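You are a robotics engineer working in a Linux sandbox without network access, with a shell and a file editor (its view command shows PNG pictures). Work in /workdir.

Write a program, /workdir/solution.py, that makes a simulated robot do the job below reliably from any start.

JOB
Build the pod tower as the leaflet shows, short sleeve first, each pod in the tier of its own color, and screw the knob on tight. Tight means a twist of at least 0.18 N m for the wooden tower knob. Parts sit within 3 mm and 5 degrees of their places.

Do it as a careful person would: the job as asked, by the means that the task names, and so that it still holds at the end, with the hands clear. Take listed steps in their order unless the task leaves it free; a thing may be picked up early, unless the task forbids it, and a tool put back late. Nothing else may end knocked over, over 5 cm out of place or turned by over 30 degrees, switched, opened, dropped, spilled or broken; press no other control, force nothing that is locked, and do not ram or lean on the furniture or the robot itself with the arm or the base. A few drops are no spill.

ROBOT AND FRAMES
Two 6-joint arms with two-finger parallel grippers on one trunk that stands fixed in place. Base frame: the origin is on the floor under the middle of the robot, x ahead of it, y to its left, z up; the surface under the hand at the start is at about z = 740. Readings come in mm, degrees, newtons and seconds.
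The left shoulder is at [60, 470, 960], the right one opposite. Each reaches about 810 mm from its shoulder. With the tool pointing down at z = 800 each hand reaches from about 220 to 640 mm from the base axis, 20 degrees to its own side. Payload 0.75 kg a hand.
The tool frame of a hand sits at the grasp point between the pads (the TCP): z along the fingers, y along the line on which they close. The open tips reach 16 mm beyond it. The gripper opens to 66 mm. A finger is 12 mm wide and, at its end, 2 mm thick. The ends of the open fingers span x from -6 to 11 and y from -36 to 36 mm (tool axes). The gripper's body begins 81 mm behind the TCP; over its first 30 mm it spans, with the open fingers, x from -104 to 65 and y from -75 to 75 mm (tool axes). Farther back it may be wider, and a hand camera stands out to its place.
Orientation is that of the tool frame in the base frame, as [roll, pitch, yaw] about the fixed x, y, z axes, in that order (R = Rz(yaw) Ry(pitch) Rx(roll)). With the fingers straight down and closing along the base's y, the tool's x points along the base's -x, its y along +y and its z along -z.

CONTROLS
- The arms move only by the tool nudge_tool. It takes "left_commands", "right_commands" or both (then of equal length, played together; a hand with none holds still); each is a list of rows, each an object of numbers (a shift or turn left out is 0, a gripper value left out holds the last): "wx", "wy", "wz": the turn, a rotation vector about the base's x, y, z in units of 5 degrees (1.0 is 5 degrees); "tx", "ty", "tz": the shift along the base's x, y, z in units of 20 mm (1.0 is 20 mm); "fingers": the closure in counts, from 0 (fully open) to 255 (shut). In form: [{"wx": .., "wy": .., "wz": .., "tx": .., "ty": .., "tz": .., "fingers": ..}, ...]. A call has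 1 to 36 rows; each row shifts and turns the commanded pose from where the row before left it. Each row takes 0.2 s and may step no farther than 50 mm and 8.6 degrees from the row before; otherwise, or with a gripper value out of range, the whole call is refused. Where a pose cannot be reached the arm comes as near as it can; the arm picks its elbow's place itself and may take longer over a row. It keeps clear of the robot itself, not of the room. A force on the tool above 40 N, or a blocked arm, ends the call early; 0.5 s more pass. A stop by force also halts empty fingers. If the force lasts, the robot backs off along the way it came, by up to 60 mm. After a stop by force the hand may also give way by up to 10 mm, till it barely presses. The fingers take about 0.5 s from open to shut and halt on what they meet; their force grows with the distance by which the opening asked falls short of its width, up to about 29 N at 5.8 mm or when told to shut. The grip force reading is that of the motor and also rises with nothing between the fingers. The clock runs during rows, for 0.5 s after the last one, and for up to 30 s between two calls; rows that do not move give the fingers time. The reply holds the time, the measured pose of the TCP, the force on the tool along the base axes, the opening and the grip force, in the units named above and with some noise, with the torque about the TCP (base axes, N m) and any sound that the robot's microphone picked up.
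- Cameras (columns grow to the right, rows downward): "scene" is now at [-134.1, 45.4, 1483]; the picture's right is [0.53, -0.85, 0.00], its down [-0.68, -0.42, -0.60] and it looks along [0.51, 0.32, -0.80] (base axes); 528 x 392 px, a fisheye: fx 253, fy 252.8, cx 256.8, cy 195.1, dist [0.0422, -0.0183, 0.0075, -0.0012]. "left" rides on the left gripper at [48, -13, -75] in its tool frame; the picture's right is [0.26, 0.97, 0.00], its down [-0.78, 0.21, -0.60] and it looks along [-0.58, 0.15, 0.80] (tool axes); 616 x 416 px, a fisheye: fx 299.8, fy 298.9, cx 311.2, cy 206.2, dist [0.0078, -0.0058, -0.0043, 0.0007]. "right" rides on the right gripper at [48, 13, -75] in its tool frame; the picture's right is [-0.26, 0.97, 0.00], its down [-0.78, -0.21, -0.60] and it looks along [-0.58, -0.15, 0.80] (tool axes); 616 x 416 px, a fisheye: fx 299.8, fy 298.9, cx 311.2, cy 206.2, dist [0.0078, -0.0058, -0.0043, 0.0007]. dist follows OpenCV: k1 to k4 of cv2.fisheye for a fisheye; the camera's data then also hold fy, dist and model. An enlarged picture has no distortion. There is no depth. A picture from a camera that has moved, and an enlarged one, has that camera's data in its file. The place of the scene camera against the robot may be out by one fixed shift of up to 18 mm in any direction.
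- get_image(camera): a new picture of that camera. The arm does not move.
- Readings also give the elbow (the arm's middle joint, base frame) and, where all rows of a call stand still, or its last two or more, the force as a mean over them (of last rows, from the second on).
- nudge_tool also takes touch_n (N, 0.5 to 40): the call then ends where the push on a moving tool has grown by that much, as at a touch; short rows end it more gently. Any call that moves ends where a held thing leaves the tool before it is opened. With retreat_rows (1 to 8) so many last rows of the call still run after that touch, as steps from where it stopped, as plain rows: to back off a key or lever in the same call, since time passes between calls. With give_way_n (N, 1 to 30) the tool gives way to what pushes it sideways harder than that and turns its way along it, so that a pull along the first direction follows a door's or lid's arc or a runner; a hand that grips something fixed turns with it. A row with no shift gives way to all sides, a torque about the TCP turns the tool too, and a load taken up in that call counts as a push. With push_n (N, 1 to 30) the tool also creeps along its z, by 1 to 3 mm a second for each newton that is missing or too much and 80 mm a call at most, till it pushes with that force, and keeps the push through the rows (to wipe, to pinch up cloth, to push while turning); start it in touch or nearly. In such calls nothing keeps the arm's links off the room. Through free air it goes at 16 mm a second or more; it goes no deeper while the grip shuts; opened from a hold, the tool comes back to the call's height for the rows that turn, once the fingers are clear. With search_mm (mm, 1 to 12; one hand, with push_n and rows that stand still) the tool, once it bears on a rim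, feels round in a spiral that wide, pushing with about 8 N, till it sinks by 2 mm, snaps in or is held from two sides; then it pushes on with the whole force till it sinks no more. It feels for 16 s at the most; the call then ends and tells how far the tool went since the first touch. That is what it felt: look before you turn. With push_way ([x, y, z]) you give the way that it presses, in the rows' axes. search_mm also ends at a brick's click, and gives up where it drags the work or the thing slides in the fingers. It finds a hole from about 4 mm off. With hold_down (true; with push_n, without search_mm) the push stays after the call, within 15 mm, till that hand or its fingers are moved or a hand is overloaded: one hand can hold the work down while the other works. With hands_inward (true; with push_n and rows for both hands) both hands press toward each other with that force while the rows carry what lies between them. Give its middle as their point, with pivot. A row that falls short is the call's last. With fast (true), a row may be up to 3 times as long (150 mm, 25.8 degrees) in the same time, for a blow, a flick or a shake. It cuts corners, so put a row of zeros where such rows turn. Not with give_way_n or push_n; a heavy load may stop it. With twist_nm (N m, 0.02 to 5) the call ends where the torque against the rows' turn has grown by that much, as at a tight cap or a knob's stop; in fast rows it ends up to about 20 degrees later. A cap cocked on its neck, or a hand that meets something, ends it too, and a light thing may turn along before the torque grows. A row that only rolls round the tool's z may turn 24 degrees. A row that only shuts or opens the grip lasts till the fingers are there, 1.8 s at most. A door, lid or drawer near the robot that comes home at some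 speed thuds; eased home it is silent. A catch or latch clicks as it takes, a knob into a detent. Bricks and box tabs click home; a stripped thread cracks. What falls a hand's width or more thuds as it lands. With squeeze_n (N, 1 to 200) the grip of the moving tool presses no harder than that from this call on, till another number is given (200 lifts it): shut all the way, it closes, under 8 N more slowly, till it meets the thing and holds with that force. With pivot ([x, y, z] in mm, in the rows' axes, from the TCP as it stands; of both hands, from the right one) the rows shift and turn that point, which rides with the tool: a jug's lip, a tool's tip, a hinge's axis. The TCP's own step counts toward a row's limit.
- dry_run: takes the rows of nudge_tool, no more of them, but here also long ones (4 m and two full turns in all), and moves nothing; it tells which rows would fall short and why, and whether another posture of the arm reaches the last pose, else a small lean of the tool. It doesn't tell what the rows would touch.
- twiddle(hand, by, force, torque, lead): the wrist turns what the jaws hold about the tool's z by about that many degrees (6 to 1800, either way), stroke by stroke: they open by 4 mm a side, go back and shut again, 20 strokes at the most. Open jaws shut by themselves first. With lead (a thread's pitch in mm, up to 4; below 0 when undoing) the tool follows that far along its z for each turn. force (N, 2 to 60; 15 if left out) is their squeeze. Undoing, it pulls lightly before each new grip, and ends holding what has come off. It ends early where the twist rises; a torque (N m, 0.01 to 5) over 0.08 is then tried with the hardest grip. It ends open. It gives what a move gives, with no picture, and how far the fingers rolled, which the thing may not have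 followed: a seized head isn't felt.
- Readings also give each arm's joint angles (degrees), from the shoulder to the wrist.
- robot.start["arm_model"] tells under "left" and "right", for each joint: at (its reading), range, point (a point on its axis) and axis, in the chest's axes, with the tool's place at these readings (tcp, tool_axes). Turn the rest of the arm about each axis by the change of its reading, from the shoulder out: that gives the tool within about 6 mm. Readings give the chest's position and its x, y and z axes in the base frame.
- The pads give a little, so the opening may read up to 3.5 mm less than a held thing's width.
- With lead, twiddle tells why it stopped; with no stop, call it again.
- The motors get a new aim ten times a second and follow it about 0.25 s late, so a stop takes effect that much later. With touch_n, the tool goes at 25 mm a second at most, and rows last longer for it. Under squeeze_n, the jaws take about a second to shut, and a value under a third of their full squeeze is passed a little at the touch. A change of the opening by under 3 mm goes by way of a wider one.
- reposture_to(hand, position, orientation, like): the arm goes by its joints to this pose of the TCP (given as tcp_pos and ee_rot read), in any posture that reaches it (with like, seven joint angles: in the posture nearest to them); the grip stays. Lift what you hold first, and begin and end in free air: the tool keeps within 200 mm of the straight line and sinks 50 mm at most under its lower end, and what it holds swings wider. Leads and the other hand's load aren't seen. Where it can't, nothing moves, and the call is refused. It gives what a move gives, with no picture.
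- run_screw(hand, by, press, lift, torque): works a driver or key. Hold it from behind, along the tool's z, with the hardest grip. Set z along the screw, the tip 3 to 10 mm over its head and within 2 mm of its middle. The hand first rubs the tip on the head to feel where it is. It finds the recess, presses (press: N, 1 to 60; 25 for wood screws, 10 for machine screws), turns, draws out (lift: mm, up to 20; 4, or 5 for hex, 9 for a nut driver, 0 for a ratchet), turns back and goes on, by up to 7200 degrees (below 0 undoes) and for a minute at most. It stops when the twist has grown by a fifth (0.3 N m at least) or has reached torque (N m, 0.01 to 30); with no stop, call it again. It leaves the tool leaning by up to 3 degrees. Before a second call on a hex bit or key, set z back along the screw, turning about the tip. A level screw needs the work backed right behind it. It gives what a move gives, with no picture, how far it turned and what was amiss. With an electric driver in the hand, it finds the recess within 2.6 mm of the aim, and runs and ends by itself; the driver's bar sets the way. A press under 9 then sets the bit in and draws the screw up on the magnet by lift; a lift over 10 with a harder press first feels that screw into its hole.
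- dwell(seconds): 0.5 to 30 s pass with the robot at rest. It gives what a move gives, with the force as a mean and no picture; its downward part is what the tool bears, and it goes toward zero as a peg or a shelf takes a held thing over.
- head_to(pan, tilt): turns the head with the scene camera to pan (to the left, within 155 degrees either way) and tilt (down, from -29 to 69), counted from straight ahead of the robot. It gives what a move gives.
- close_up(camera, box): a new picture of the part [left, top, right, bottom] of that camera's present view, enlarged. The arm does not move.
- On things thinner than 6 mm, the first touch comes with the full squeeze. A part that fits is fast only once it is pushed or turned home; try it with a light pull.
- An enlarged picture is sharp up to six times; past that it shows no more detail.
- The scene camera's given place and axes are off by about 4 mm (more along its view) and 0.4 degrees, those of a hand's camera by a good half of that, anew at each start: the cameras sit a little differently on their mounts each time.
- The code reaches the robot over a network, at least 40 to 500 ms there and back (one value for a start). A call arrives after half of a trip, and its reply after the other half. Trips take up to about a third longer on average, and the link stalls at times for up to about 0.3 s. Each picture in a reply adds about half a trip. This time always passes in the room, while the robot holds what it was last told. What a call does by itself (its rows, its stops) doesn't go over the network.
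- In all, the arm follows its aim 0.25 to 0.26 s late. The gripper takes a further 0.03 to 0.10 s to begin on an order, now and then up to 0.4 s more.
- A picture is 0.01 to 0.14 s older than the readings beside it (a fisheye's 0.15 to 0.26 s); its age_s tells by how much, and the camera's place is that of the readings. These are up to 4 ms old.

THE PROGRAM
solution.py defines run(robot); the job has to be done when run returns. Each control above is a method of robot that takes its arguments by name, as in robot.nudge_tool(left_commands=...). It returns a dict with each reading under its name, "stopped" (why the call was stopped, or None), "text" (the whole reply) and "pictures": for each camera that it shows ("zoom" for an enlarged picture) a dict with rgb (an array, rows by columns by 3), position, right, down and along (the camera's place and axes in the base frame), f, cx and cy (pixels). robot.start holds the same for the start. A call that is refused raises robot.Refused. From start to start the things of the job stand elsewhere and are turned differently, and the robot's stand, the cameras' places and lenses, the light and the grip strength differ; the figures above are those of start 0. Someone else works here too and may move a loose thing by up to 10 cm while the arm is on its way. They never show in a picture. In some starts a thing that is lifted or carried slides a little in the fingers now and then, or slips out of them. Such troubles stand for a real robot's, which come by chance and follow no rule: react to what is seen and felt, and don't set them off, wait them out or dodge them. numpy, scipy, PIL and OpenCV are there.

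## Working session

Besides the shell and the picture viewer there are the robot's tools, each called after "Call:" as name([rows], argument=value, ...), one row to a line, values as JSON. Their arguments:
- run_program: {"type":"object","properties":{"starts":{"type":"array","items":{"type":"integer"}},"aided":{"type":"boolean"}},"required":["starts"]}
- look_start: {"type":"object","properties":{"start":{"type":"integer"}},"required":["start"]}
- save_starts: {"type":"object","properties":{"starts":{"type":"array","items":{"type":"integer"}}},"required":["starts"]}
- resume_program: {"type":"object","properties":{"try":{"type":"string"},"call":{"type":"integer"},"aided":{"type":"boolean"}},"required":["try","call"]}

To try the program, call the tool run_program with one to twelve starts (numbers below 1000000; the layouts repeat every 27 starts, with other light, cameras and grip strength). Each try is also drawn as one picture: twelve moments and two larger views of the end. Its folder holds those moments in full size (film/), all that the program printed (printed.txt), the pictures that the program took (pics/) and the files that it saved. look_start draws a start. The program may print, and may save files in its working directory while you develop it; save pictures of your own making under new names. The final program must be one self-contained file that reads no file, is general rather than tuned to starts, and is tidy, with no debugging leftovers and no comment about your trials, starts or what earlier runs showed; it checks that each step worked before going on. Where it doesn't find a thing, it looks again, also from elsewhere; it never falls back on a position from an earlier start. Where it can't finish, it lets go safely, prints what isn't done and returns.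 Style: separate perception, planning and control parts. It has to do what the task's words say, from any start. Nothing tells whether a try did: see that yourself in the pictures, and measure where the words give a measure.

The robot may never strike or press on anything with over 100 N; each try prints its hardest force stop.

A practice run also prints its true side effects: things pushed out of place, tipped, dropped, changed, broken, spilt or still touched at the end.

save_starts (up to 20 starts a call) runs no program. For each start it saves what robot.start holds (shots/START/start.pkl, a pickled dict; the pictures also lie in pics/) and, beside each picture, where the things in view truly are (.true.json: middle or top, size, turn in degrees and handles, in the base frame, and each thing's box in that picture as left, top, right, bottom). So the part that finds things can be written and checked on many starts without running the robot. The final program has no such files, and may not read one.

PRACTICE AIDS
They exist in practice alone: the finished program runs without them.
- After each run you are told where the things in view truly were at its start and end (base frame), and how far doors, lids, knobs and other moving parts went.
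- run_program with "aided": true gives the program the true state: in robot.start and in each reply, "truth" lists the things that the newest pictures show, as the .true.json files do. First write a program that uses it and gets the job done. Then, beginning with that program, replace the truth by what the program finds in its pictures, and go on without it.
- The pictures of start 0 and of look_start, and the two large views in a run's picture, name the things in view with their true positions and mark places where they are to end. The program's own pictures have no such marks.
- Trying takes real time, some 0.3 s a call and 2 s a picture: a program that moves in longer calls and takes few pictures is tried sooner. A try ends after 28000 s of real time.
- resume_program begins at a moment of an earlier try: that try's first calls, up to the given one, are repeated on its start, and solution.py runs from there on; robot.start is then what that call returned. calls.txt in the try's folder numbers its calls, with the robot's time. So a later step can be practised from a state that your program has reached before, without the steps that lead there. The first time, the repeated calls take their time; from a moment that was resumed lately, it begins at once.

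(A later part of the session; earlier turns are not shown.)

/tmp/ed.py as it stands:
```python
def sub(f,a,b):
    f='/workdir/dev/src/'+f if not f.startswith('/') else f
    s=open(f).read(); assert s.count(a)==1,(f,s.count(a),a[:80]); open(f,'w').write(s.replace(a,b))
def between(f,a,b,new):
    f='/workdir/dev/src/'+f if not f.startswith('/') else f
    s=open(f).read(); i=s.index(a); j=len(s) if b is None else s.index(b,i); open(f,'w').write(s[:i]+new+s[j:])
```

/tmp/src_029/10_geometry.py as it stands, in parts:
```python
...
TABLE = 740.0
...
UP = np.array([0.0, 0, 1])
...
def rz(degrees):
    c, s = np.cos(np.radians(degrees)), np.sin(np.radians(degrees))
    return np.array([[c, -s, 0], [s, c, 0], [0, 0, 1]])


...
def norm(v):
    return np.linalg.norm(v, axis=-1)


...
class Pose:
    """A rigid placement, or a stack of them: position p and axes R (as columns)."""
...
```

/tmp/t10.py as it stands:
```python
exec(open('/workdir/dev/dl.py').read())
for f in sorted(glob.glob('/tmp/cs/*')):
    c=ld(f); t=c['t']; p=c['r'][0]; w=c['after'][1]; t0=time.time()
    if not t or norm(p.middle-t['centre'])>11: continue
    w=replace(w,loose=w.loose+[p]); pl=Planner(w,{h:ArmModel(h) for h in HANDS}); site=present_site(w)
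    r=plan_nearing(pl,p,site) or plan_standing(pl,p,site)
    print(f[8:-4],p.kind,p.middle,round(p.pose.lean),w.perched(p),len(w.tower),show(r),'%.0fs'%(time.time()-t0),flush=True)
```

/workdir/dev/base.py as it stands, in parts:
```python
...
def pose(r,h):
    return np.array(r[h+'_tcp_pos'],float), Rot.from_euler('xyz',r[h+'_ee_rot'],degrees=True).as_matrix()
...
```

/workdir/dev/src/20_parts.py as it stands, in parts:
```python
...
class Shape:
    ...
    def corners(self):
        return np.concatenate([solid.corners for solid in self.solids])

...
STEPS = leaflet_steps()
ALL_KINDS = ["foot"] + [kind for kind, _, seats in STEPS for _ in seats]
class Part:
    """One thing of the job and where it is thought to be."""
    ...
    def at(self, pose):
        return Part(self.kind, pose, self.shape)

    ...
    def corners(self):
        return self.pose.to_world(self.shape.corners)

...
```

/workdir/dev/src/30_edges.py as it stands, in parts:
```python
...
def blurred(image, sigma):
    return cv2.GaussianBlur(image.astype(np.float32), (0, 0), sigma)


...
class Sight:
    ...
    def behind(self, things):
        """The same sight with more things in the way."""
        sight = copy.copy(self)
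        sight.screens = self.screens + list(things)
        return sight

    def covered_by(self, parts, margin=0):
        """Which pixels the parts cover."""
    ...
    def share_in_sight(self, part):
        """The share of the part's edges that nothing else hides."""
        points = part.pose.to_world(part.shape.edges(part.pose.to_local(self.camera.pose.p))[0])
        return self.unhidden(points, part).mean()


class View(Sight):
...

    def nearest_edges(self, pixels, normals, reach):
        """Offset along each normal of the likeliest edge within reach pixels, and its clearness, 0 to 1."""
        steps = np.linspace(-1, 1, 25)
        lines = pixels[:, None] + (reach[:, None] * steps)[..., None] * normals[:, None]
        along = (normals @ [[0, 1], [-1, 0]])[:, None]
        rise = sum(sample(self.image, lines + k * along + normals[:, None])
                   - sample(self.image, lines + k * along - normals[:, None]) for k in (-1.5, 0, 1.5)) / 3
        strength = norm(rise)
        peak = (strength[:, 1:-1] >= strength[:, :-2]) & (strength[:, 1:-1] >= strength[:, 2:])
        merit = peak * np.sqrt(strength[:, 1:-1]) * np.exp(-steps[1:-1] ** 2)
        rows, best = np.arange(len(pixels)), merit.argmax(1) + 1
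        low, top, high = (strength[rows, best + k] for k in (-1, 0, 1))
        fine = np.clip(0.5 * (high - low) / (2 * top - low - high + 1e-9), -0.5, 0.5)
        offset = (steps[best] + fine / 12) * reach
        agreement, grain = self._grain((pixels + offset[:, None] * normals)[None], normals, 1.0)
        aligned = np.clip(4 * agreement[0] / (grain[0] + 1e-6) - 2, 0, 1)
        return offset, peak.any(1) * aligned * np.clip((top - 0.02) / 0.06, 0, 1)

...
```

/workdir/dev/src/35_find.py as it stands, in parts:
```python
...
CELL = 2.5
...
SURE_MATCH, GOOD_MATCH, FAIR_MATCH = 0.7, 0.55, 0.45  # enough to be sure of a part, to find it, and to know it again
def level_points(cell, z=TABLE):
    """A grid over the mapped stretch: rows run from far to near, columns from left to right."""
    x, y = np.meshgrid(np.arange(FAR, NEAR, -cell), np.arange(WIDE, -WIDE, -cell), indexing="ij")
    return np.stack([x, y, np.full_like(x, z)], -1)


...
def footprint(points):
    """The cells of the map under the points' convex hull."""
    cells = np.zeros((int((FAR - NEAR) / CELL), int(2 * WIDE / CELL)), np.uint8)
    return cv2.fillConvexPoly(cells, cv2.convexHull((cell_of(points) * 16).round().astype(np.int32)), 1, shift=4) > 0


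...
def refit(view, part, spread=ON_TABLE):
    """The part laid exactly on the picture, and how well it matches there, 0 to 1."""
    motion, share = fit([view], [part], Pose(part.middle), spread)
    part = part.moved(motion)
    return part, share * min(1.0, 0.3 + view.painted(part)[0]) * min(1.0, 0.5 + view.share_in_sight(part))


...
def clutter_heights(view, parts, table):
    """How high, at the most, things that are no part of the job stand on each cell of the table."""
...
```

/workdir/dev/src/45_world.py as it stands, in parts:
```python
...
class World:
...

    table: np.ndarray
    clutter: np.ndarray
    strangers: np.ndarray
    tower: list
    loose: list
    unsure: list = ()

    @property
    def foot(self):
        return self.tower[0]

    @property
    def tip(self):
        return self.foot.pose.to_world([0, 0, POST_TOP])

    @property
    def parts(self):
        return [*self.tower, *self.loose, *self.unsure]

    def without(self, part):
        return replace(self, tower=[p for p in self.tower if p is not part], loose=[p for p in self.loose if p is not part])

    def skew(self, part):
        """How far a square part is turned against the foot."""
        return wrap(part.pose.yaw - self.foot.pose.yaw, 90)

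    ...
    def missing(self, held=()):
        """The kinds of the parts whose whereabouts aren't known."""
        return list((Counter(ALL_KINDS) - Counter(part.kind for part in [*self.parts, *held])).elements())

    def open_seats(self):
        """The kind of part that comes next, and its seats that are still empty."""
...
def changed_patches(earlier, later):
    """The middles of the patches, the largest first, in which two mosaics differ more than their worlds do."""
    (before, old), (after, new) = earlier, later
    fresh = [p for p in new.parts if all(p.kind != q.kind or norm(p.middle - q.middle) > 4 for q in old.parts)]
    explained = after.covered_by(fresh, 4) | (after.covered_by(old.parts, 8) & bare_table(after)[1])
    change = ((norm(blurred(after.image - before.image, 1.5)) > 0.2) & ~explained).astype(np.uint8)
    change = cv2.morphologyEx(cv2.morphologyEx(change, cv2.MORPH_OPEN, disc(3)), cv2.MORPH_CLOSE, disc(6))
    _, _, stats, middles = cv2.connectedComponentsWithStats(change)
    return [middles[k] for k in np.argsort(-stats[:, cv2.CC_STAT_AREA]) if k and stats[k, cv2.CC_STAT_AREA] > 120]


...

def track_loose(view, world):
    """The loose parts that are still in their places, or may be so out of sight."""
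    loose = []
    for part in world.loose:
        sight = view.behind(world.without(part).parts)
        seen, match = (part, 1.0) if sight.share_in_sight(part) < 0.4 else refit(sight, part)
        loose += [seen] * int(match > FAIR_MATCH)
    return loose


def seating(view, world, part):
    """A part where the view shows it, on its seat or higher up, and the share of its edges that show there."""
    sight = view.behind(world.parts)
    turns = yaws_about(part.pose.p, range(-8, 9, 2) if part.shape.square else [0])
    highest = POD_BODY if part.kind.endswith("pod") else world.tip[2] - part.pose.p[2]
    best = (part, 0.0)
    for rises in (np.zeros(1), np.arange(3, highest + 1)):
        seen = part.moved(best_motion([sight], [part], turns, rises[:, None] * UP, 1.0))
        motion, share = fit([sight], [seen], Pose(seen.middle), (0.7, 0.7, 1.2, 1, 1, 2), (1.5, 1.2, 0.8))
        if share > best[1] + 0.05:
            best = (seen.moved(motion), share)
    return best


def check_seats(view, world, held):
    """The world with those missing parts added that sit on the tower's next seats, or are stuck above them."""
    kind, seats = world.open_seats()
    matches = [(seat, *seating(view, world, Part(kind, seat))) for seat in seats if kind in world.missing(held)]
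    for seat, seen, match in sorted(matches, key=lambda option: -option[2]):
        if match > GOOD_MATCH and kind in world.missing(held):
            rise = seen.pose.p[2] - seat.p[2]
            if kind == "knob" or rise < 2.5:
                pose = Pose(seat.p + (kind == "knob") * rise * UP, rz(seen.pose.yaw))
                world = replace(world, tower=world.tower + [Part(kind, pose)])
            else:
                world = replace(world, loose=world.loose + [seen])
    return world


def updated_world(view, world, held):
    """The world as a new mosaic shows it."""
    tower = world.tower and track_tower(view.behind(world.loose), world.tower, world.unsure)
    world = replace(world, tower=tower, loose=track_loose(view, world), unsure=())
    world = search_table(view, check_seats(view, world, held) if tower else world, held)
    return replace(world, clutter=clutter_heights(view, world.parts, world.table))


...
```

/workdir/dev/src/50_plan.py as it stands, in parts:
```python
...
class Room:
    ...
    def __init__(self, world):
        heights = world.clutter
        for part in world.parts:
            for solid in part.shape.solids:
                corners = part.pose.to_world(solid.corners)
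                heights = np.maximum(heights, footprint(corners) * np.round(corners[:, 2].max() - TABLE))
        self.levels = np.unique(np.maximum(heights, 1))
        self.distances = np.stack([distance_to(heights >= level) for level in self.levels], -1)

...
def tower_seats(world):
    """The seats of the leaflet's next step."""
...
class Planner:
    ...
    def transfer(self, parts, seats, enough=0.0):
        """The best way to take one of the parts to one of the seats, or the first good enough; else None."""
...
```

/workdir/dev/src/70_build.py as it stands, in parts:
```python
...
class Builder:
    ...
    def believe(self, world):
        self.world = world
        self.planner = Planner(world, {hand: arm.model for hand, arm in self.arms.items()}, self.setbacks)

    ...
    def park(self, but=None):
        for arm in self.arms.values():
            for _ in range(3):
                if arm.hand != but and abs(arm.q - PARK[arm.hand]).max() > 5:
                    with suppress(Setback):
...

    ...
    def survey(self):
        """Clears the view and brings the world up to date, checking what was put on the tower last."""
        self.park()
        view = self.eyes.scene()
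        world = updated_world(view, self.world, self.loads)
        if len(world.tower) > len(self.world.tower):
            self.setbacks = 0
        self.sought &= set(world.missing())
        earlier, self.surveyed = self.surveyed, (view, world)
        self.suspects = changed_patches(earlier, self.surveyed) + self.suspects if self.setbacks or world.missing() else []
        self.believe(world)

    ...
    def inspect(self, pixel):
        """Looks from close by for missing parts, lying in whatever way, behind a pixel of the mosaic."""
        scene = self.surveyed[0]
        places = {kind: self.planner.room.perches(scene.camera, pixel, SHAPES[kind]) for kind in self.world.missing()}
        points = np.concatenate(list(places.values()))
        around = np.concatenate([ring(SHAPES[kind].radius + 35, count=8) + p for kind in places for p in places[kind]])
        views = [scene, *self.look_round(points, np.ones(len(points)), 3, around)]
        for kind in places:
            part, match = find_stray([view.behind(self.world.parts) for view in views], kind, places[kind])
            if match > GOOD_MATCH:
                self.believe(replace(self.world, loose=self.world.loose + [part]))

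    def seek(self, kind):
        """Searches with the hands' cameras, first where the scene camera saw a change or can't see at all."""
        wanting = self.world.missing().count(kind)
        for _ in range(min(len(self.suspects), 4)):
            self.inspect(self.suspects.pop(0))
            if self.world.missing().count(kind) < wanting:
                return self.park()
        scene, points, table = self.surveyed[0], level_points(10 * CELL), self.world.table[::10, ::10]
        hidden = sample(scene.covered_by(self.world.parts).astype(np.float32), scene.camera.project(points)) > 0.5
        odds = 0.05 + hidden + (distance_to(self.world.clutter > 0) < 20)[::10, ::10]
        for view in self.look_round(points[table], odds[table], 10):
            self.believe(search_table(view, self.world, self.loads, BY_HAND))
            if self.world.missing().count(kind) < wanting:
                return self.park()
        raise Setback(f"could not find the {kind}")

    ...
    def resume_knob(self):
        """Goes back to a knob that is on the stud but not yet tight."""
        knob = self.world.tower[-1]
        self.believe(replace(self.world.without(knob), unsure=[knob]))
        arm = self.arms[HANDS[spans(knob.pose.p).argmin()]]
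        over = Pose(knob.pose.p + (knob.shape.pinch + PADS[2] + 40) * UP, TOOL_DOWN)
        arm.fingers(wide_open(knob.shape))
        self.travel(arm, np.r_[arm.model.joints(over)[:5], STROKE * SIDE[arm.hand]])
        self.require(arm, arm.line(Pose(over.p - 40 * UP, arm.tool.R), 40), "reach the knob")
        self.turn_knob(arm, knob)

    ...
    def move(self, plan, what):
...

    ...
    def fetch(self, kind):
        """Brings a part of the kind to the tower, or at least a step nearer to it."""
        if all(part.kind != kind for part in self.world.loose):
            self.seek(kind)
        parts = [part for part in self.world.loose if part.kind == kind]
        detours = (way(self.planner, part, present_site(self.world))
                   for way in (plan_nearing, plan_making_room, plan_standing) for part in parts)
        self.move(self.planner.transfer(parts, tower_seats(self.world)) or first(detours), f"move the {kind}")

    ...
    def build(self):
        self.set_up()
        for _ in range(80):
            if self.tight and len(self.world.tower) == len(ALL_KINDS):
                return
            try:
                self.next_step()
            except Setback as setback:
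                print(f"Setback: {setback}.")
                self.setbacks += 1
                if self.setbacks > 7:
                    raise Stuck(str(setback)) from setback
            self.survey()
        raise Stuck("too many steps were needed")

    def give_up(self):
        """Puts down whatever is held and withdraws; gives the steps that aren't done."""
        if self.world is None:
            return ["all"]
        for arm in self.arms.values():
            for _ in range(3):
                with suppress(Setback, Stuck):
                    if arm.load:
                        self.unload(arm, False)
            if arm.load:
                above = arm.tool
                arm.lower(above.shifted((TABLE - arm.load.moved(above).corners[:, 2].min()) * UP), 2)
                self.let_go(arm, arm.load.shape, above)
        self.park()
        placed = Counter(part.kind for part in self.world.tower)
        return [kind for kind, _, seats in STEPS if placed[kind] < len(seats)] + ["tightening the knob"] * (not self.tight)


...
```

View /tmp/o.png

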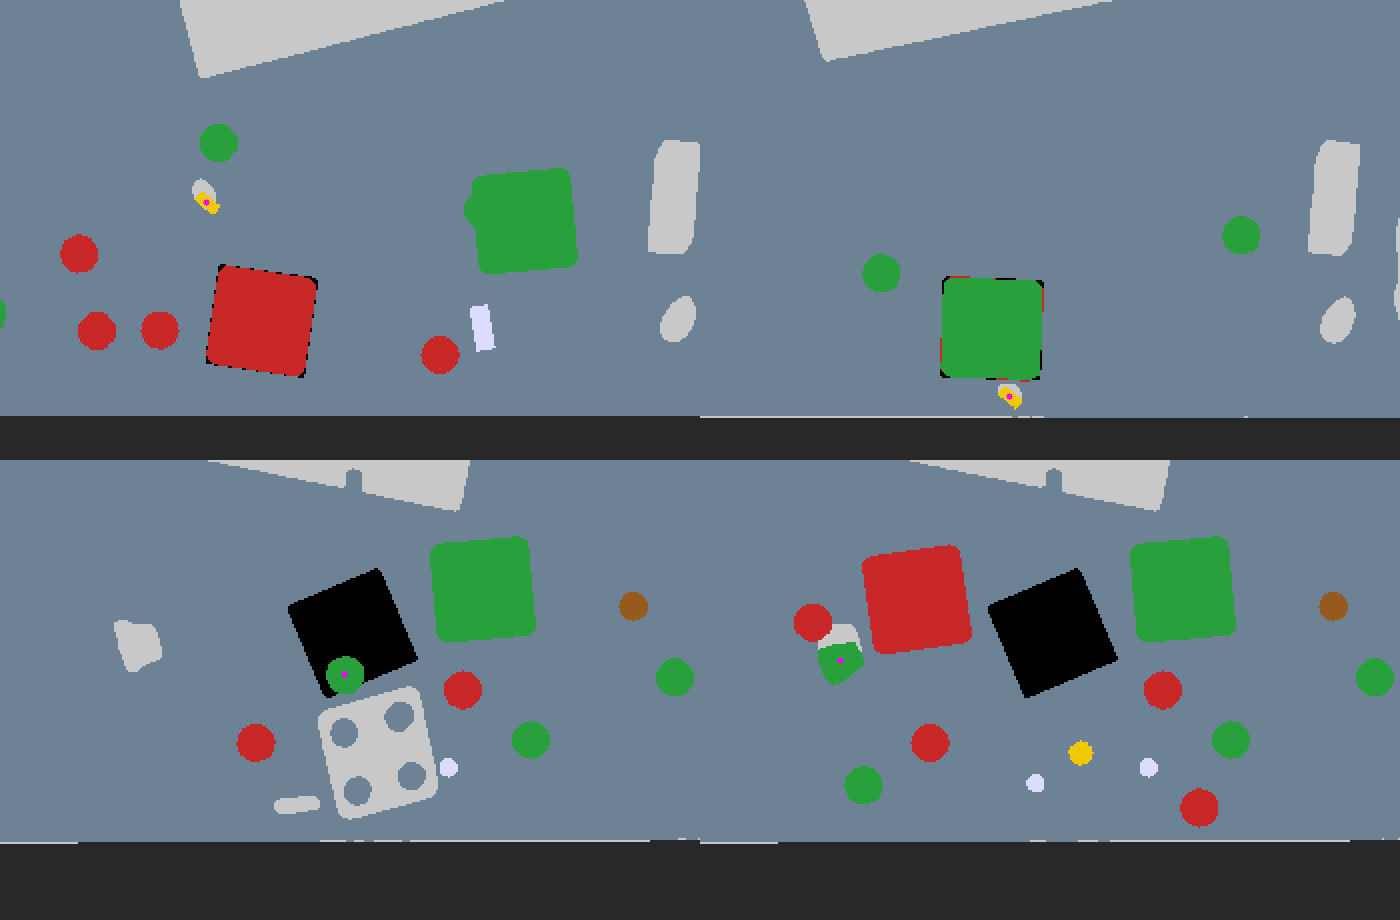

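```bash
cd /workdir; cat > /tmp/e6.py <<'E'
exec(open('/tmp/ed.py').read())
sub('30_edges.py','''    def nearest_edges(self''','''    def differs(self, earlier):
        """Where the picture has changed since an earlier one of the same camera."""
        return norm(blurred(self.image - earlier.image, 1.5)) > 0.2

    def nearest_edges(self''')
sub('45_world.py','''((norm(blurred(after.image - before.image, 1.5)) > 0.2) & ~explained)''','''(after.differs(before) & ~explained)''')
between('45_world.py','''def track_loose(''','''def seating(''','''def track_loose(view, world, change):
    """The loose parts that are still in their places, or may be so out of sight."""
    loose = []
    for part in world.loose:
        sight = view.behind(world.without(part).parts)
        if sight.share_in_sight(part) < 0.4:
            loose.append(part)
            continue
        seen, match = refit(sight, part)
        if match > FAIR_MATCH:
            loose.append(seen)
        elif change[view.covered_by([part])].mean() < 0.1:
            loose.append(part)
    return loose


''')
sub('45_world.py','def updated_world(view, world, held):','def updated_world(view, earlier, world, held):')
sub('45_world.py','loose=track_loose(view, world)','loose=track_loose(view, world, view.differs(earlier))')
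sub('70_build.py','updated_world(view, self.world, self.loads)','updated_world(view, self.surveyed[0], self.world, self.loads)')
sub('70_build.py','''            self.seek(kind)
        parts =''','''            return self.seek(kind)
        parts =''')
sub('70_build.py','''        self.move(self.planner.transfer(parts, tower_seats(self.world)) or''','''        return self.move(self.planner.transfer(parts, tower_seats(self.world)) or''')
sub('70_build.py','''            if self.world.missing().count(kind) < wanting:
                return self.park()
        scene''','''            if self.world.missing().count(kind) < wanting:
                return
        scene''')
sub('70_build.py','''                return self.park()
        raise''','''                return
        raise''')
sub('50_plan.py','''                heights = np.maximum(heights, footprint(corners) * np.round(corners[:, 2].max() - TABLE))
''','''                top = np.round(corners[:, 2].max() - TABLE)
                if part.shape.square and part.pose.lean > 1:
                    slope = (corners[solid.corners[:, 2].argmax()] - level_points(CELL)) @ part.pose.R[:, 2]
                    top = np.minimum(top, 2 * np.ceil(slope / part.pose.R[2, 2] / 2))
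                heights = np.maximum(heights, footprint(corners) * top)
''')
sub('/tmp/t10.py',"w=replace(w,loose=w.loose+[p]);","w=replace(w,loose=w.loose+[p]); w.clutter=clutter_heights(c['after'][0],w.parts,w.table);")
E
python /tmp/e6.py; python /tmp/t10.py
```

```text
100_0080_0 green pod [524.9 261.4 763.4] 77 False 1 T(green pod@[533.2 241.6 758.4] tilt37 cost2.5 Pl(left table [478.4 229.4 754.9] rel0)) 15s
100_0168_1 long sleeve [589.9 218.5 773.1] 1 True 1 T(long sleeve@[590.  218.8 746.1] tilt1 cost0.9 Pl(left table [360.  60. 740.] rel0)) 1s
100_0202_3 red tier [396.4 -33.5 764. ] 8 True 1 T(red tier@[398.  -33.8 752.1] tilt14 cost0.1 Pl(left table [440. 380. 740.] rel0)) 1s
100_0275_1 green pod [506.5   7.  778.9] 179 True 1 None 55s
100_0306_1 knob [ 584.9 -199.9  756.7] 65 True 1 T(knob@[ 571.1 -206.7  749.5] tilt9 cost1.7 Pl(right table [ 534.  -271.9  750.4] rel0)) 15s
101_0343_1 red pod [ 381.7 -295.4  806.1] 1 True 3 T(red pod@[ 382.  -295.2  784.1] tilt60 cost1.1 Pl(right table [ 340. -100.  740.] rel0)) 1s
101_0375_1 red pod [326.8 424.9 806.5] 1 True 3 T(red pod@[327.1 424.7 784.5] tilt20 cost0.2 Pl(left table [420. 380. 740.] rel0)) 1s
102_0445_0 green tier [ 511.8 -131.   760.3] 7 True 7 T(green tier@[ 510.4 -130.9  748.4] tilt42 cost2.2 Pl(right table [520.  80. 740.] rel0)) 11s
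103_0534_1 green pod [193.8 258.7 759.5] 128 True 9 T(green pod@[186.8 274.6 773. ] tilt38 cost3.1 Pl(left table [290.6  41.6 754.9] rel0)) 1s
104_0468_0 ferrule [279.4  50.9 752.5] 88 False 9 None 30s
104_0541_0 green pod [323.6  64.  886.5] 77 True 9 T(green pod@[344.7  67.  881.5] tilt23 cost1.1 Pl(left table [358.4 229.4 754.9] rel0)) 30s
104_0565_0 green pod [323.7  66.3 886.6] 77 True 9 T(green pod@[345.   69.1 881.8] tilt23 cost0.9 Pl(left table [498.4 209.4 754.9] rel0)) 31s
104_0593_0 green pod [400.2  66.7 887.7] 75 True 9 T(green pod@[379.4  71.  882. ] tilt15 cost1.2 Pl(left table [480. 220. 740.] rel0)) 1s
107_0259_0 green pod [ 513.9 -165.4  768.4] 1 True 3 T(green pod@[ 514.  -165.6  746.4] tilt1 cost0.0 Pl(right table [420. -80. 740.] rel0)) 0s
107_0283_0 ferrule [522.4 179.3 753.5] 88 False 3 T(ferrule@[517.7 183.1 753.2] tilt39 cost5.0 Pl(left table [520. 280. 752.] rel6)) 1s
107_0338_1 green tier [ 364.6 -187.9  768.5] 14 True 3 T(green tier@[ 364.2 -185.   756.8] tilt14 cost1.0 Pl(right table [ 380. -260.  740.] rel0)) 1s
```

```bash
cd /workdir; for d in runs/027_start* runs/029_start*; do [ -f $d/log.txt ] && grep -A8 "tighten.*True" $d/log.txt | grep -E "seating|tighten" | cut -c1-130; done; grep -B14 -A3 "tighten.*True" runs/027_start7/log.txt | cut -c1-150
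```

```text
 600  1510     tighten  => True twist 0.31 q5 -124 z 926.1 
 607  1522   seating  => 0.83 moved [-0.2 -0.1 -0.5] yaw 0.0 err [-6.4 -1.7 -0.5] 
 510  1303     tighten  => True twist 0.30 q5 80 z 926.0 
 517  1313   seating  => 0.81 moved [-0.2  0.3 -0.3] yaw 0.0 err [ 1.4  0.1 -0.3] 
 562  1372     tighten  => True twist 0.32 q5 145 z 927.7 
 569  1382   seating  => 0.81 moved [-0.2 -0.2 -0.5] yaw 0.0 err [-1.5 -0.9 -0.5] 
 610  1360     tighten  => True twist 0.31 q5 -140 z 927.6 
 618  1375   seating  => 0.84 moved [-0.3 -0.3 -0.9] yaw -0.0 err [-3.9  1.1 -0.9] grep: runs/027_start7/log.txt: No such file or directory
```

```bash
cd /workdir; cat > /tmp/e7.py <<'E'
exec(open('/tmp/ed.py').read())
sub('45_world.py','''    def skew(self, part):''','''    def found(self, part):
        """The world with one more part: in the tower if it sits on one of the next seats, or is a knob on the stud."""
        kind, seats = self.open_seats()
        for seat in seats if part.kind == kind and part.pose.lean < 7 else ():
            off = part.pose.p - seat.p
            if norm(off[:2]) < 5 and (off[2] < 2.5 or kind == "knob"):
                seated = part.at(Pose(seat.p + (kind == "knob") * off[2] * UP, rz(part.pose.yaw)))
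                return replace(self, tower=self.tower + [seated])
        return replace(self, loose=self.loose + [part])

    def skew(self, part):''')
sub('45_world.py','''    @property
    def parts(self):''','''    @property
    def complete(self):
        """Whether all parts are in the tower, with the knob down on the ferrule."""
        return len(self.tower) == len(ALL_KINDS) and self.tower[-1].pose.p[2] < self.tower[-2].corners[:, 2].max() + 2.5

    @property
    def parts(self):''')
between('45_world.py','''    matches = [(seat, *seating(''','''def updated_world(''','''    matches = [seating(view, world, Part(kind, seat)) for seat in seats if kind in world.missing(held)]
    for seen, match in sorted(matches, key=lambda option: -option[1]):
        if match > GOOD_MATCH and kind in world.missing(held):
            world = world.found(seen)
    return world


''')
sub('70_build.py','''                self.believe(replace(self.world, loose=self.world.loose + [part]))

    def seek''','''                self.believe(self.world.found(part))

    def seek''')
sub('70_build.py','if self.tight and len(self.world.tower) == len(ALL_KINDS):','if self.tight and self.world.complete:')
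sub('70_build.py','''        knob = self.world.tower[-1]
''','''        knob, self.tight = self.world.tower[-1], False
        self.setbacks += 1
''') if 0 else None
E
python /tmp/e7.py; grep -n "open_seats" -A10 dev/src/45_world.py | sed -n '14,30p'
```

```text
68-        """The kind of part that comes next, and its seats that are still empty."""
69-        for kind, bearer, seats in STEPS:
70-            base = next(part.pose for part in self.tower if part.kind == bearer)
71-            taken = [part.pose.p for part in self.tower if part.kind == kind]
72-            empty = [base @ seat for seat in seats if all(norm((base @ seat).p - place) > 25 for place in taken)]
73-            if empty:
74-                return kind, empty
75-        return None, []
76-
77-    def ahead(self, kind, foot_pose):
--
80:        while world.open_seats()[0] not in (kind, None):
81:            earlier, seats = world.open_seats()
82-            world.tower = world.tower + [Part(earlier, seat) for seat in seats]
83-            world.loose = [part for part in world.loose if part.kind != earlier]
84-        return world
85-
```

```bash
cd /workdir; python - <<'E'
exec(open('/tmp/ed.py').read())
sub('70_build.py','''        return [kind for kind, _, seats in STEPS if placed[kind] < len(seats)] + ["tightening the knob"] * (not self.tight)''','''        return [kind for kind, _, seats in STEPS if placed[kind] < len(seats)] + ["screwing the knob down tight"]''')
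E
rm -rf runs/00* runs/01* ; ./mk.sh "LIMIT=2800"; python dev/v8.py 0 3 9 | cut -c1-200
```

```text
2565 solution.py
3 ok 15 moves 18s kR40>280,180
9 ok 18 moves 18s gpL0>340,220 ssL0>340,300 lsR10>360,-140 dragL>385,75 kL40>460,420
```

Call:
run_program(starts=[108,109,110,111,112,113], aided=true)

```text
start 108: the program ran to its end; ended at 1489 s after 630 calls; force stops 0; side effects: none; picture: runs/031_start108/film.png
truly, at the start (base frame, mm): pod tower foot middle [607.0, 110.0, 824.0], turned -94.0 degrees; short spacer sleeve middle [502.0, 135.0, 754.0], turned 3.0 degrees; red tower tier middle [601.0, 288.0, 752.0], turned -167.0 degrees; dark roast pod middle [344.0, 384.0, 762.0], turned 106.0 degrees; dark roast pod middle [287.0, -75.0, 762.0], turned -83.0 degrees; dark roast pod middle [377.0, 0.0, 762.0], turned -93.0 degrees; dark roast pod middle [452.0, 253.0, 762.0], turned 78.0 degrees; long spacer sleeve middle [366.0, 194.0, 767.0], turned 67.0 degrees; green tower tier middle [584.0, -127.0, 752.0], turned 7.0 degrees; decaf pod middle [405.0, -143.0, 762.0], turned -106.0 degrees; decaf pod middle [443.0, 133.0, 762.0], turned -41.0 degrees; decaf pod middle [488.0, 28.0, 762.0], turned 83.0 degrees; decaf pod middle [367.0, -224.0, 762.0], turned -61.0 degrees; brass ferrule middle [472.0, -131.0, 746.0], turned 154.0 degrees; wooden tower knob middle [346.0, 81.0, 757.0], turned -101.0 degrees
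truly, at the end (base frame, mm): pod tower foot middle [356.0, 65.0, 824.0], turned -95.0 degrees; red tower tier middle [355.0, 65.0, 794.0], turned 176.0 degrees; dark roast pod middle [319.0, 34.0, 782.0], turned 43.0 degrees; dark roast pod middle [387.0, 28.0, 782.0], turned -162.0 degrees; dark roast pod middle [323.0, 100.0, 782.0], turned -175.0 degrees; dark roast pod middle [391.0, 95.0, 782.0], turned 76.0 degrees; green tower tier middle [356.0, 65.0, 872.0], turned 84.0 degrees; decaf pod middle [386.0, 27.0, 860.0], turned 142.0 degrees; decaf pod middle [393.0, 94.0, 860.0], turned -17.0 degrees; decaf pod middle [326.0, 102.0, 860.0], turned 180.0 degrees; decaf pod middle [318.0, 34.0, 860.0], turned 98.0 degrees; brass ferrule middle [355.0, 65.0, 890.0], turned 147.0 degrees; wooden tower knob middle [356.0, 65.0, 913.0], turned 28.0 degrees; whole shallot middle [372.0, -451.0, 755.0], turned -20.0 degrees; brown mailer left front ear middle [343.0, -634.0, 741.0], turned to -0.0 degrees (shut 90.0, open 0.0); brown mailer left inner wall middle [443.0, -561.0, 741.0], turned to 0.0 degrees (shut 90.0, open 0.0)
truly, parts that move: brown mailer left front ear turns from 90 (shut) to 0 (open) degrees: -0 at the start, -0 to -0 on the way, -0 at the end; brown mailer left inner wall turns from 90 (shut) to 0 (open) degrees: 0 at the start, 0 to 0 on the way, 0 at the end
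The tower is built and the knob is tight.

start 109: the program ran to its end; ended at 1211 s after 555 calls; force stops 0; side effects: none; picture: runs/031_start109/film.png
truly, at the start (base frame, mm): pod tower foot middle [494.0, -200.0, 824.0], turned 83.0 degrees; short spacer sleeve middle [442.0, -30.0, 754.0], turned -104.0 degrees; red tower tier middle [581.0, -30.0, 752.0], turned 108.0 degrees; dark roast pod middle [492.0, 215.0, 762.0], turned -119.0 degrees; dark roast pod middle [379.0, -487.0, 762.0], turned -125.0 degrees; dark roast pod middle [493.0, -553.0, 762.0], turned -13.0 degrees; dark roast pod middle [392.0, 187.0, 762.0], turned -59.0 degrees; long spacer sleeve middle [351.0, -258.0, 767.0], turned -143.0 degrees; green tower tier middle [577.0, -414.0, 752.0], turned 4.0 degrees; decaf pod middle [665.0, -290.0, 762.0], turned 142.0 degrees; decaf pod middle [352.0, -4.0, 762.0], turned -35.0 degrees; decaf pod middle [553.0, 106.0, 762.0], turned -103.0 degrees; decaf pod middle [376.0, -369.0, 762.0], turned -98.0 degrees; brass ferrule middle [600.0, -170.0, 746.0], turned 127.0 degrees; wooden tower knob middle [303.0, -147.0, 757.0], turned 117.0 degrees; whole shallot middle [372.0, -651.0, 755.0], turned -20.0 degrees
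truly, at the end (base frame, mm): pod tower foot middle [355.0, -125.0, 824.0], turned 79.0 degrees; red tower tier middle [355.0, -125.0, 794.0], turned 78.0 degrees; dark roast pod middle [316.0, -151.0, 782.0], turned 140.0 degrees; dark roast pod middle [382.0, -165.0, 782.0], turned -106.0 degrees; dark roast pod middle [395.0, -98.0, 782.0], turned -84.0 degrees; dark roast pod middle [329.0, -85.0, 782.0], turned 170.0 degrees; long spacer sleeve middle [355.0, -126.0, 833.0], turned 116.0 degrees; green tower tier middle [356.0, -125.0, 872.0], turned -11.0 degrees; decaf pod middle [316.0, -152.0, 860.0], turned -5.0 degrees; decaf pod middle [395.0, -98.0, 860.0], turned 0.0 degrees; decaf pod middle [329.0, -86.0, 860.0], turned -145.0 degrees; decaf pod middle [382.0, -165.0, 860.0], turned -140.0 degrees; brass ferrule middle [355.0, -125.0, 890.0], turned 161.0 degrees; wooden tower knob middle [355.0, -125.0, 913.0], turned -42.0 degrees; whole shallot middle [372.0, -651.0, 755.0], turned -20.0 degrees; rosemary carton middle [520.0, -645.0, 751.0], turned -5.0 degrees
Setback: the red pod is no longer where it was.
The tower is built and the knob is tight.

start 110: the program ran to its end; ended at 1383 s after 559 calls; force stops 0; side effects: none; picture: runs/031_start110/film.png
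truly, at the start (base frame, mm): pod tower foot middle [458.0, 22.0, 824.0], turned -146.0 degrees; short spacer sleeve middle [496.0, -113.0, 754.0], turned -164.0 degrees; red tower tier middle [584.0, 225.0, 752.0], turned 5.0 degrees; dark roast pod middle [367.0, 366.0, 762.0], turned -7.0 degrees; dark roast pod middle [316.0, -254.0, 762.0], turned 172.0 degrees; dark roast pod middle [514.0, -409.0, 762.0], turned -95.0 degrees; dark roast pod middle [467.0, 274.0, 762.0], turned -34.0 degrees; long spacer sleeve middle [406.0, 218.0, 767.0], turned -104.0 degrees; green tower tier middle [667.0, -253.0, 752.0], turned 0.0 degrees; decaf pod middle [427.0, -373.0, 762.0], turned -152.0 degrees; decaf pod middle [625.0, 18.0, 762.0], turned -45.0 degrees; decaf pod middle [310.0, 53.0, 762.0], turned 155.0 degrees; decaf pod middle [550.0, -275.0, 762.0], turned 170.0 degrees; brass ferrule middle [393.0, -111.0, 746.0], turned 57.0 degrees; wooden tower knob middle [596.0, -92.0, 757.0], turned -157.0 degrees; whole shallot middle [372.0, -501.0, 755.0], turned -20.0 degrees
truly, at the end (base frame, mm): pod tower foot middle [385.0, 77.0, 824.0], turned -146.0 degrees; red tower tier middle [385.0, 76.0, 794.0], turned 124.0 degrees; dark roast pod middle [394.0, 123.0, 782.0], turned 27.0 degrees; dark roast pod middle [338.0, 85.0, 782.0], turned -93.0 degrees; dark roast pod middle [432.0, 67.0, 782.0], turned 73.0 degrees; dark roast pod middle [376.0, 29.0, 782.0], turned 150.0 degrees; green tower tier middle [384.0, 77.0, 872.0], turned 32.0 degrees; decaf pod middle [374.0, 30.0, 860.0], turned 17.0 degrees; decaf pod middle [395.0, 123.0, 860.0], turned -88.0 degrees; decaf pod middle [337.0, 87.0, 860.0], turned -174.0 degrees; decaf pod middle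 [431.0, 65.0, 860.0], turned -113.0 degrees; brass ferrule middle [384.0, 77.0, 890.0], turned -54.0 degrees; wooden tower knob middle [385.0, 77.0, 913.0], turned 95.0 degrees; whole shallot middle [372.0, -501.0, 755.0], turned -20.0 degrees; brown mailer left front ear middle [343.0, -684.0, 741.0], turned to -0.0 degrees (shut 90.0, open 0.0); brown mailer left inner wall middle [443.0, -611.0, 741.0], turned to 0.0 degrees (shut 90.0, open 0.0)
truly, parts that move: brown mailer left front ear turns from 90 (shut) to 0 (open) degrees: -0 at the start, -0 to -0 on the way, -0 at the end; brown mailer left inner wall turns from 90 (shut) to 0 (open) degrees: 0 at the start, 0 to 0 on the way, 0 at the end
Setback: the green pod is no longer where it was.
The tower is built and the knob is tight.

start 111: the program ran to its end; ended at 1225 s after 556 calls; force stops 0; side effects: none; picture: runs/031_start111/film.png
truly, at the start (base frame, mm): pod tower foot middle [412.0, 56.0, 824.0], turned -83.0 degrees; short spacer sleeve middle [270.0, 112.0, 754.0], turned 174.0 degrees; red tower tier middle [524.0, 223.0, 752.0], turned -82.0 degrees; dark roast pod middle [313.0, 238.0, 762.0], turned -137.0 degrees; dark roast pod middle [355.0, -335.0, 762.0], turned -74.0 degrees; dark roast pod middle [345.0, -259.0, 762.0], turned -45.0 degrees; dark roast pod middle [555.0, 340.0, 762.0], turned 59.0 degrees; long spacer sleeve middle [358.0, -102.0, 767.0], turned -43.0 degrees; green tower tier middle [500.0, -116.0, 752.0], turned -88.0 degrees; decaf pod middle [278.0, -158.0, 762.0], turned -78.0 degrees; decaf pod middle [404.0, 288.0, 762.0], turned -156.0 degrees; decaf pod middle [405.0, 210.0, 762.0], turned -31.0 degrees; decaf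 pod middle [444.0, -276.0, 762.0], turned 174.0 degrees; brass ferrule middle [280.0, -32.0, 746.0], turned -26.0 degrees; wooden tower knob middle [531.0, -278.0, 757.0], turned 176.0 degrees; whole shallot middle [322.0, -451.0, 755.0], turned -20.0 degrees
truly, at the end (base frame, mm): pod tower foot middle [413.0, 56.0, 824.0], turned -82.0 degrees; red tower tier middle [412.0, 56.0, 794.0], turned -173.0 degrees; dark roast pod middle [442.0, 95.0, 782.0], turned -101.0 degrees; dark roast pod middle [383.0, 19.0, 782.0], turned 65.0 degrees; dark roast pod middle [451.0, 27.0, 782.0], turned -134.0 degrees; dark roast pod middle [376.0, 86.0, 782.0], turned 157.0 degrees; long spacer sleeve middle [412.0, 56.0, 833.0], turned -138.0 degrees; green tower tier middle [412.0, 56.0, 872.0], turned -83.0 degrees; decaf pod middle [383.0, 17.0, 860.0], turned 141.0 degrees; decaf pod middle [374.0, 86.0, 860.0], turned -179.0 degrees; decaf pod middle [442.0, 94.0, 860.0], turned -25.0 degrees; decaf pod middle [450.0, 26.0, 860.0], turned 90.0 degrees; brass ferrule middle [412.0, 56.0, 890.0], turned -63.0 degrees; wooden tower knob middle [413.0, 56.0, 913.0], turned 148.0 degrees; whole shallot middle [322.0, -451.0, 755.0], turned -20.0 degrees; brown mailer left front ear middle [293.0, -634.0, 741.0], turned to -0.0 degrees (shut 90.0, open 0.0)
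truly, parts that move: brown mailer left front ear turns from 90 (shut) to 0 (open) degrees: -0 at the start, -0 to -0 on the way, -0 at the end
Setback: could not set the knob down.
The tower is built and the knob is tight.

start 112: the program ran to its end; ended at 1414 s after 602 calls; force stops 0; side effects: none; picture: runs/031_start112/film.png
truly, at the start (base frame, mm): pod tower foot middle [490.0, -8.0, 824.0], turned -88.0 degrees; short spacer sleeve middle [411.0, -118.0, 754.0], turned 171.0 degrees; red tower tier middle [598.0, 205.0, 752.0], turned 148.0 degrees; dark roast pod middle [539.0, 378.0, 762.0], turned 178.0 degrees; dark roast pod middle [416.0, -284.0, 762.0], turned 88.0 degrees; dark roast pod middle [568.0, -114.0, 762.0], turned -5.0 degrees; dark roast pod middle [332.0, 191.0, 762.0], turned -48.0 degrees; long spacer sleeve middle [315.0, 10.0, 767.0], turned -33.0 degrees; green tower tier middle [547.0, -307.0, 752.0], turned -157.0 degrees; decaf pod middle [330.0, -215.0, 762.0], turned -117.0 degrees; decaf pod middle [443.0, 319.0, 762.0], turned 39.0 degrees; decaf pod middle [608.0, 2.0, 762.0], turned -65.0 degrees; decaf pod middle [397.0, -351.0, 762.0], turned 11.0 degrees; brass ferrule middle [363.0, -48.0, 746.0], turned -102.0 degrees; wooden tower knob middle [455.0, 199.0, 757.0], turned 30.0 degrees
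truly, at the end (base frame, mm): pod tower foot middle [409.0, 95.0, 824.0], turned -86.0 degrees; red tower tier middle [409.0, 95.0, 794.0], turned 95.0 degrees; dark roast pod middle [440.0, 132.0, 782.0], turned 173.0 degrees; dark roast pod middle [379.0, 58.0, 782.0], turned -117.0 degrees; dark roast pod middle [445.0, 63.0, 782.0], turned 14.0 degrees; dark roast pod middle [372.0, 125.0, 782.0], turned -26.0 degrees; green tower tier middle [408.0, 95.0, 872.0], turned 4.0 degrees; decaf pod middle [444.0, 64.0, 860.0], turned 54.0 degrees; decaf pod middle [372.0, 126.0, 860.0], turned 61.0 degrees; decaf pod middle [440.0, 130.0, 860.0], turned -149.0 degrees; decaf pod middle [377.0, 59.0, 860.0], turned -90.0 degrees; brass ferrule middle [408.0, 95.0, 890.0], turned -159.0 degrees; wooden tower knob middle [409.0, 95.0, 913.0], turned -17.0 degrees; whole shallot middle [372.0, -501.0, 755.0], turned -20.0 degrees; brown mailer left front ear middle [343.0, -684.0, 741.0], turned to -0.0 degrees (shut 90.0, open 0.0); brown mailer left inner wall middle [443.0, -611.0, 741.0], turned to 0.0 degrees (shut 90.0, open 0.0)
truly, parts that move: brown mailer left front ear turns from 90 (shut) to 0 (open) degrees: -0 at the start, -0 to -0 on the way, -0 at the end; brown mailer left inner wall turns from 90 (shut) to 0 (open) degrees: 0 at the start, 0 to 0 on the way, 0 at the end
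Setback: could not grip the red pod.
Setback: the green pod slipped out of the fingers.
Setback: could not make out the green pod in the fingers.
Setback: could not make out the green pod in the fingers.
Setback: could not make out the green pod in the fingers.
Setback: could not make out the green pod in the fingers.
Setback: could not make out the green pod in the fingers.
Setback: could not make out the green pod in the fingers.
Setback: could not set the green pod down.
The tower is built and the knob is tight.

start 113: the program ran to its end; ended at 1461 s after 628 calls; force stops 0; side effects: none; picture: runs/031_start113/film.png
truly, at the start (base frame, mm): pod tower foot middle [571.0, -15.0, 824.0], turned 58.0 degrees; short spacer sleeve middle [453.0, 61.0, 754.0], turned 66.0 degrees; red tower tier middle [546.0, 215.0, 752.0], turned -87.0 degrees; dark roast pod middle [338.0, 140.0, 762.0], turned 161.0 degrees; dark roast pod middle [486.0, -362.0, 762.0], turned -5.0 degrees; dark roast pod middle [397.0, -406.0, 762.0], turned -87.0 degrees; dark roast pod middle [393.0, -55.0, 762.0], turned -149.0 degrees; long spacer sleeve middle [454.0, -92.0, 767.0], turned -149.0 degrees; green tower tier middle [584.0, -225.0, 752.0], turned 63.0 degrees; decaf pod middle [314.0, -222.0, 762.0], turned 10.0 degrees; decaf pod middle [379.0, 386.0, 762.0], turned 123.0 degrees; decaf pod middle [364.0, 272.0, 762.0], turned 113.0 degrees; decaf pod middle [431.0, -172.0, 762.0], turned 27.0 degrees; brass ferrule middle [399.0, -276.0, 746.0], turned 34.0 degrees; wooden tower knob middle [350.0, 32.0, 757.0], turned 88.0 degrees; whole shallot middle [372.0, -501.0, 755.0], turned -20.0 degrees
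truly, at the end (base frame, mm): pod tower foot middle [382.0, 84.0, 824.0], turned 59.0 degrees; red tower tier middle [382.0, 84.0, 794.0], turned -123.0 degrees; dark roast pod middle [335.0, 75.0, 782.0], turned 68.0 degrees; dark roast pod middle [392.0, 37.0, 782.0], turned -157.0 degrees; dark roast pod middle [372.0, 131.0, 782.0], turned -1.0 degrees; dark roast pod middle [428.0, 93.0, 782.0], turned 112.0 degrees; long spacer sleeve middle [382.0, 85.0, 833.0], turned 150.0 degrees; green tower tier middle [382.0, 84.0, 872.0], turned 57.0 degrees; decaf pod middle [336.0, 75.0, 860.0], turned -109.0 degrees; decaf pod middle [371.0, 130.0, 860.0], turned -137.0 degrees; decaf pod middle [429.0, 94.0, 860.0], turned -22.0 degrees; decaf pod middle [392.0, 38.0, 860.0], turned -97.0 degrees; brass ferrule middle [383.0, 85.0, 890.0], turned 125.0 degrees; wooden tower knob middle [382.0, 84.0, 913.0], turned -123.0 degrees; whole shallot middle [372.0, -501.0, 755.0], turned -20.0 degrees; brown mailer left front ear middle [343.0, -684.0, 741.0], turned to -0.0 degrees (shut 90.0, open 0.0)
truly, parts that move: brown mailer left front ear turns from 90 (shut) to 0 (open) degrees: -0 at the start, -0 to -0 on the way, -0 at the end
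Setback: could not grip the ferrule.
The tower is built and the knob is tight.
```

```bash
cd /workdir; ls; ls dev dev/src; wc -l dev/src/*; cat mk.sh; ls runs | tail -20
```

```text
dev
lst.py
m1.png
m2.png
m3.png
mk.sh
mont.py
pics
runs
shots
solution.py
start0
tile.py
dev:
an1.py
an2.py
an3.py
an4.py
base.py
cal22.py
dbg.py
dl.py
drops.py
e1.py
e2.py
e3.py
e4.py
lib.py
src
v1.py
v10.py
v2.py
v3.py
v4.py
v5.py
v6.py
v7.py
v8.py
v9.py
x1.py
x2.py
x3.py
x4.py
x5.py

dev/src:
00_head.py
10_geometry.py
20_parts.py
30_edges.py
35_find.py
40_calib.py
45_world.py
50_plan.py
55_site.py
60_arm.py
70_build.py
    17 dev/src/00_head.py
   235 dev/src/10_geometry.py
   246 dev/src/20_parts.py
   198 dev/src/30_edges.py
   180 dev/src/35_find.py
    63 dev/src/40_calib.py
   268 dev/src/45_world.py
   358 dev/src/50_plan.py
   166 dev/src/55_site.py
   162 dev/src/60_arm.py
   479 dev/src/70_build.py
  2372 total
#!/bin/bash
# mk.sh [extra python line]  -> development solution ; mk.sh final -> plain
cd /workdir
if [ "$1" = final ]; then cat dev/src/*.py > solution.py; else cat dev/src/*.py dev/dbg.py > solution.py; echo "$1" >> solution.py; fi
python -c "import ast;ast.parse(open('solution.py').read())" && wc -l solution.py
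029_start2
029_start24
029_start25
029_start4
029_start7
029_start8
030_start100
030_start101
030_start102
030_start103
030_start104
030_start105
030_start106
030_start107
031_start108
031_start109
031_start110
031_start111
031_start112
031_start113
```

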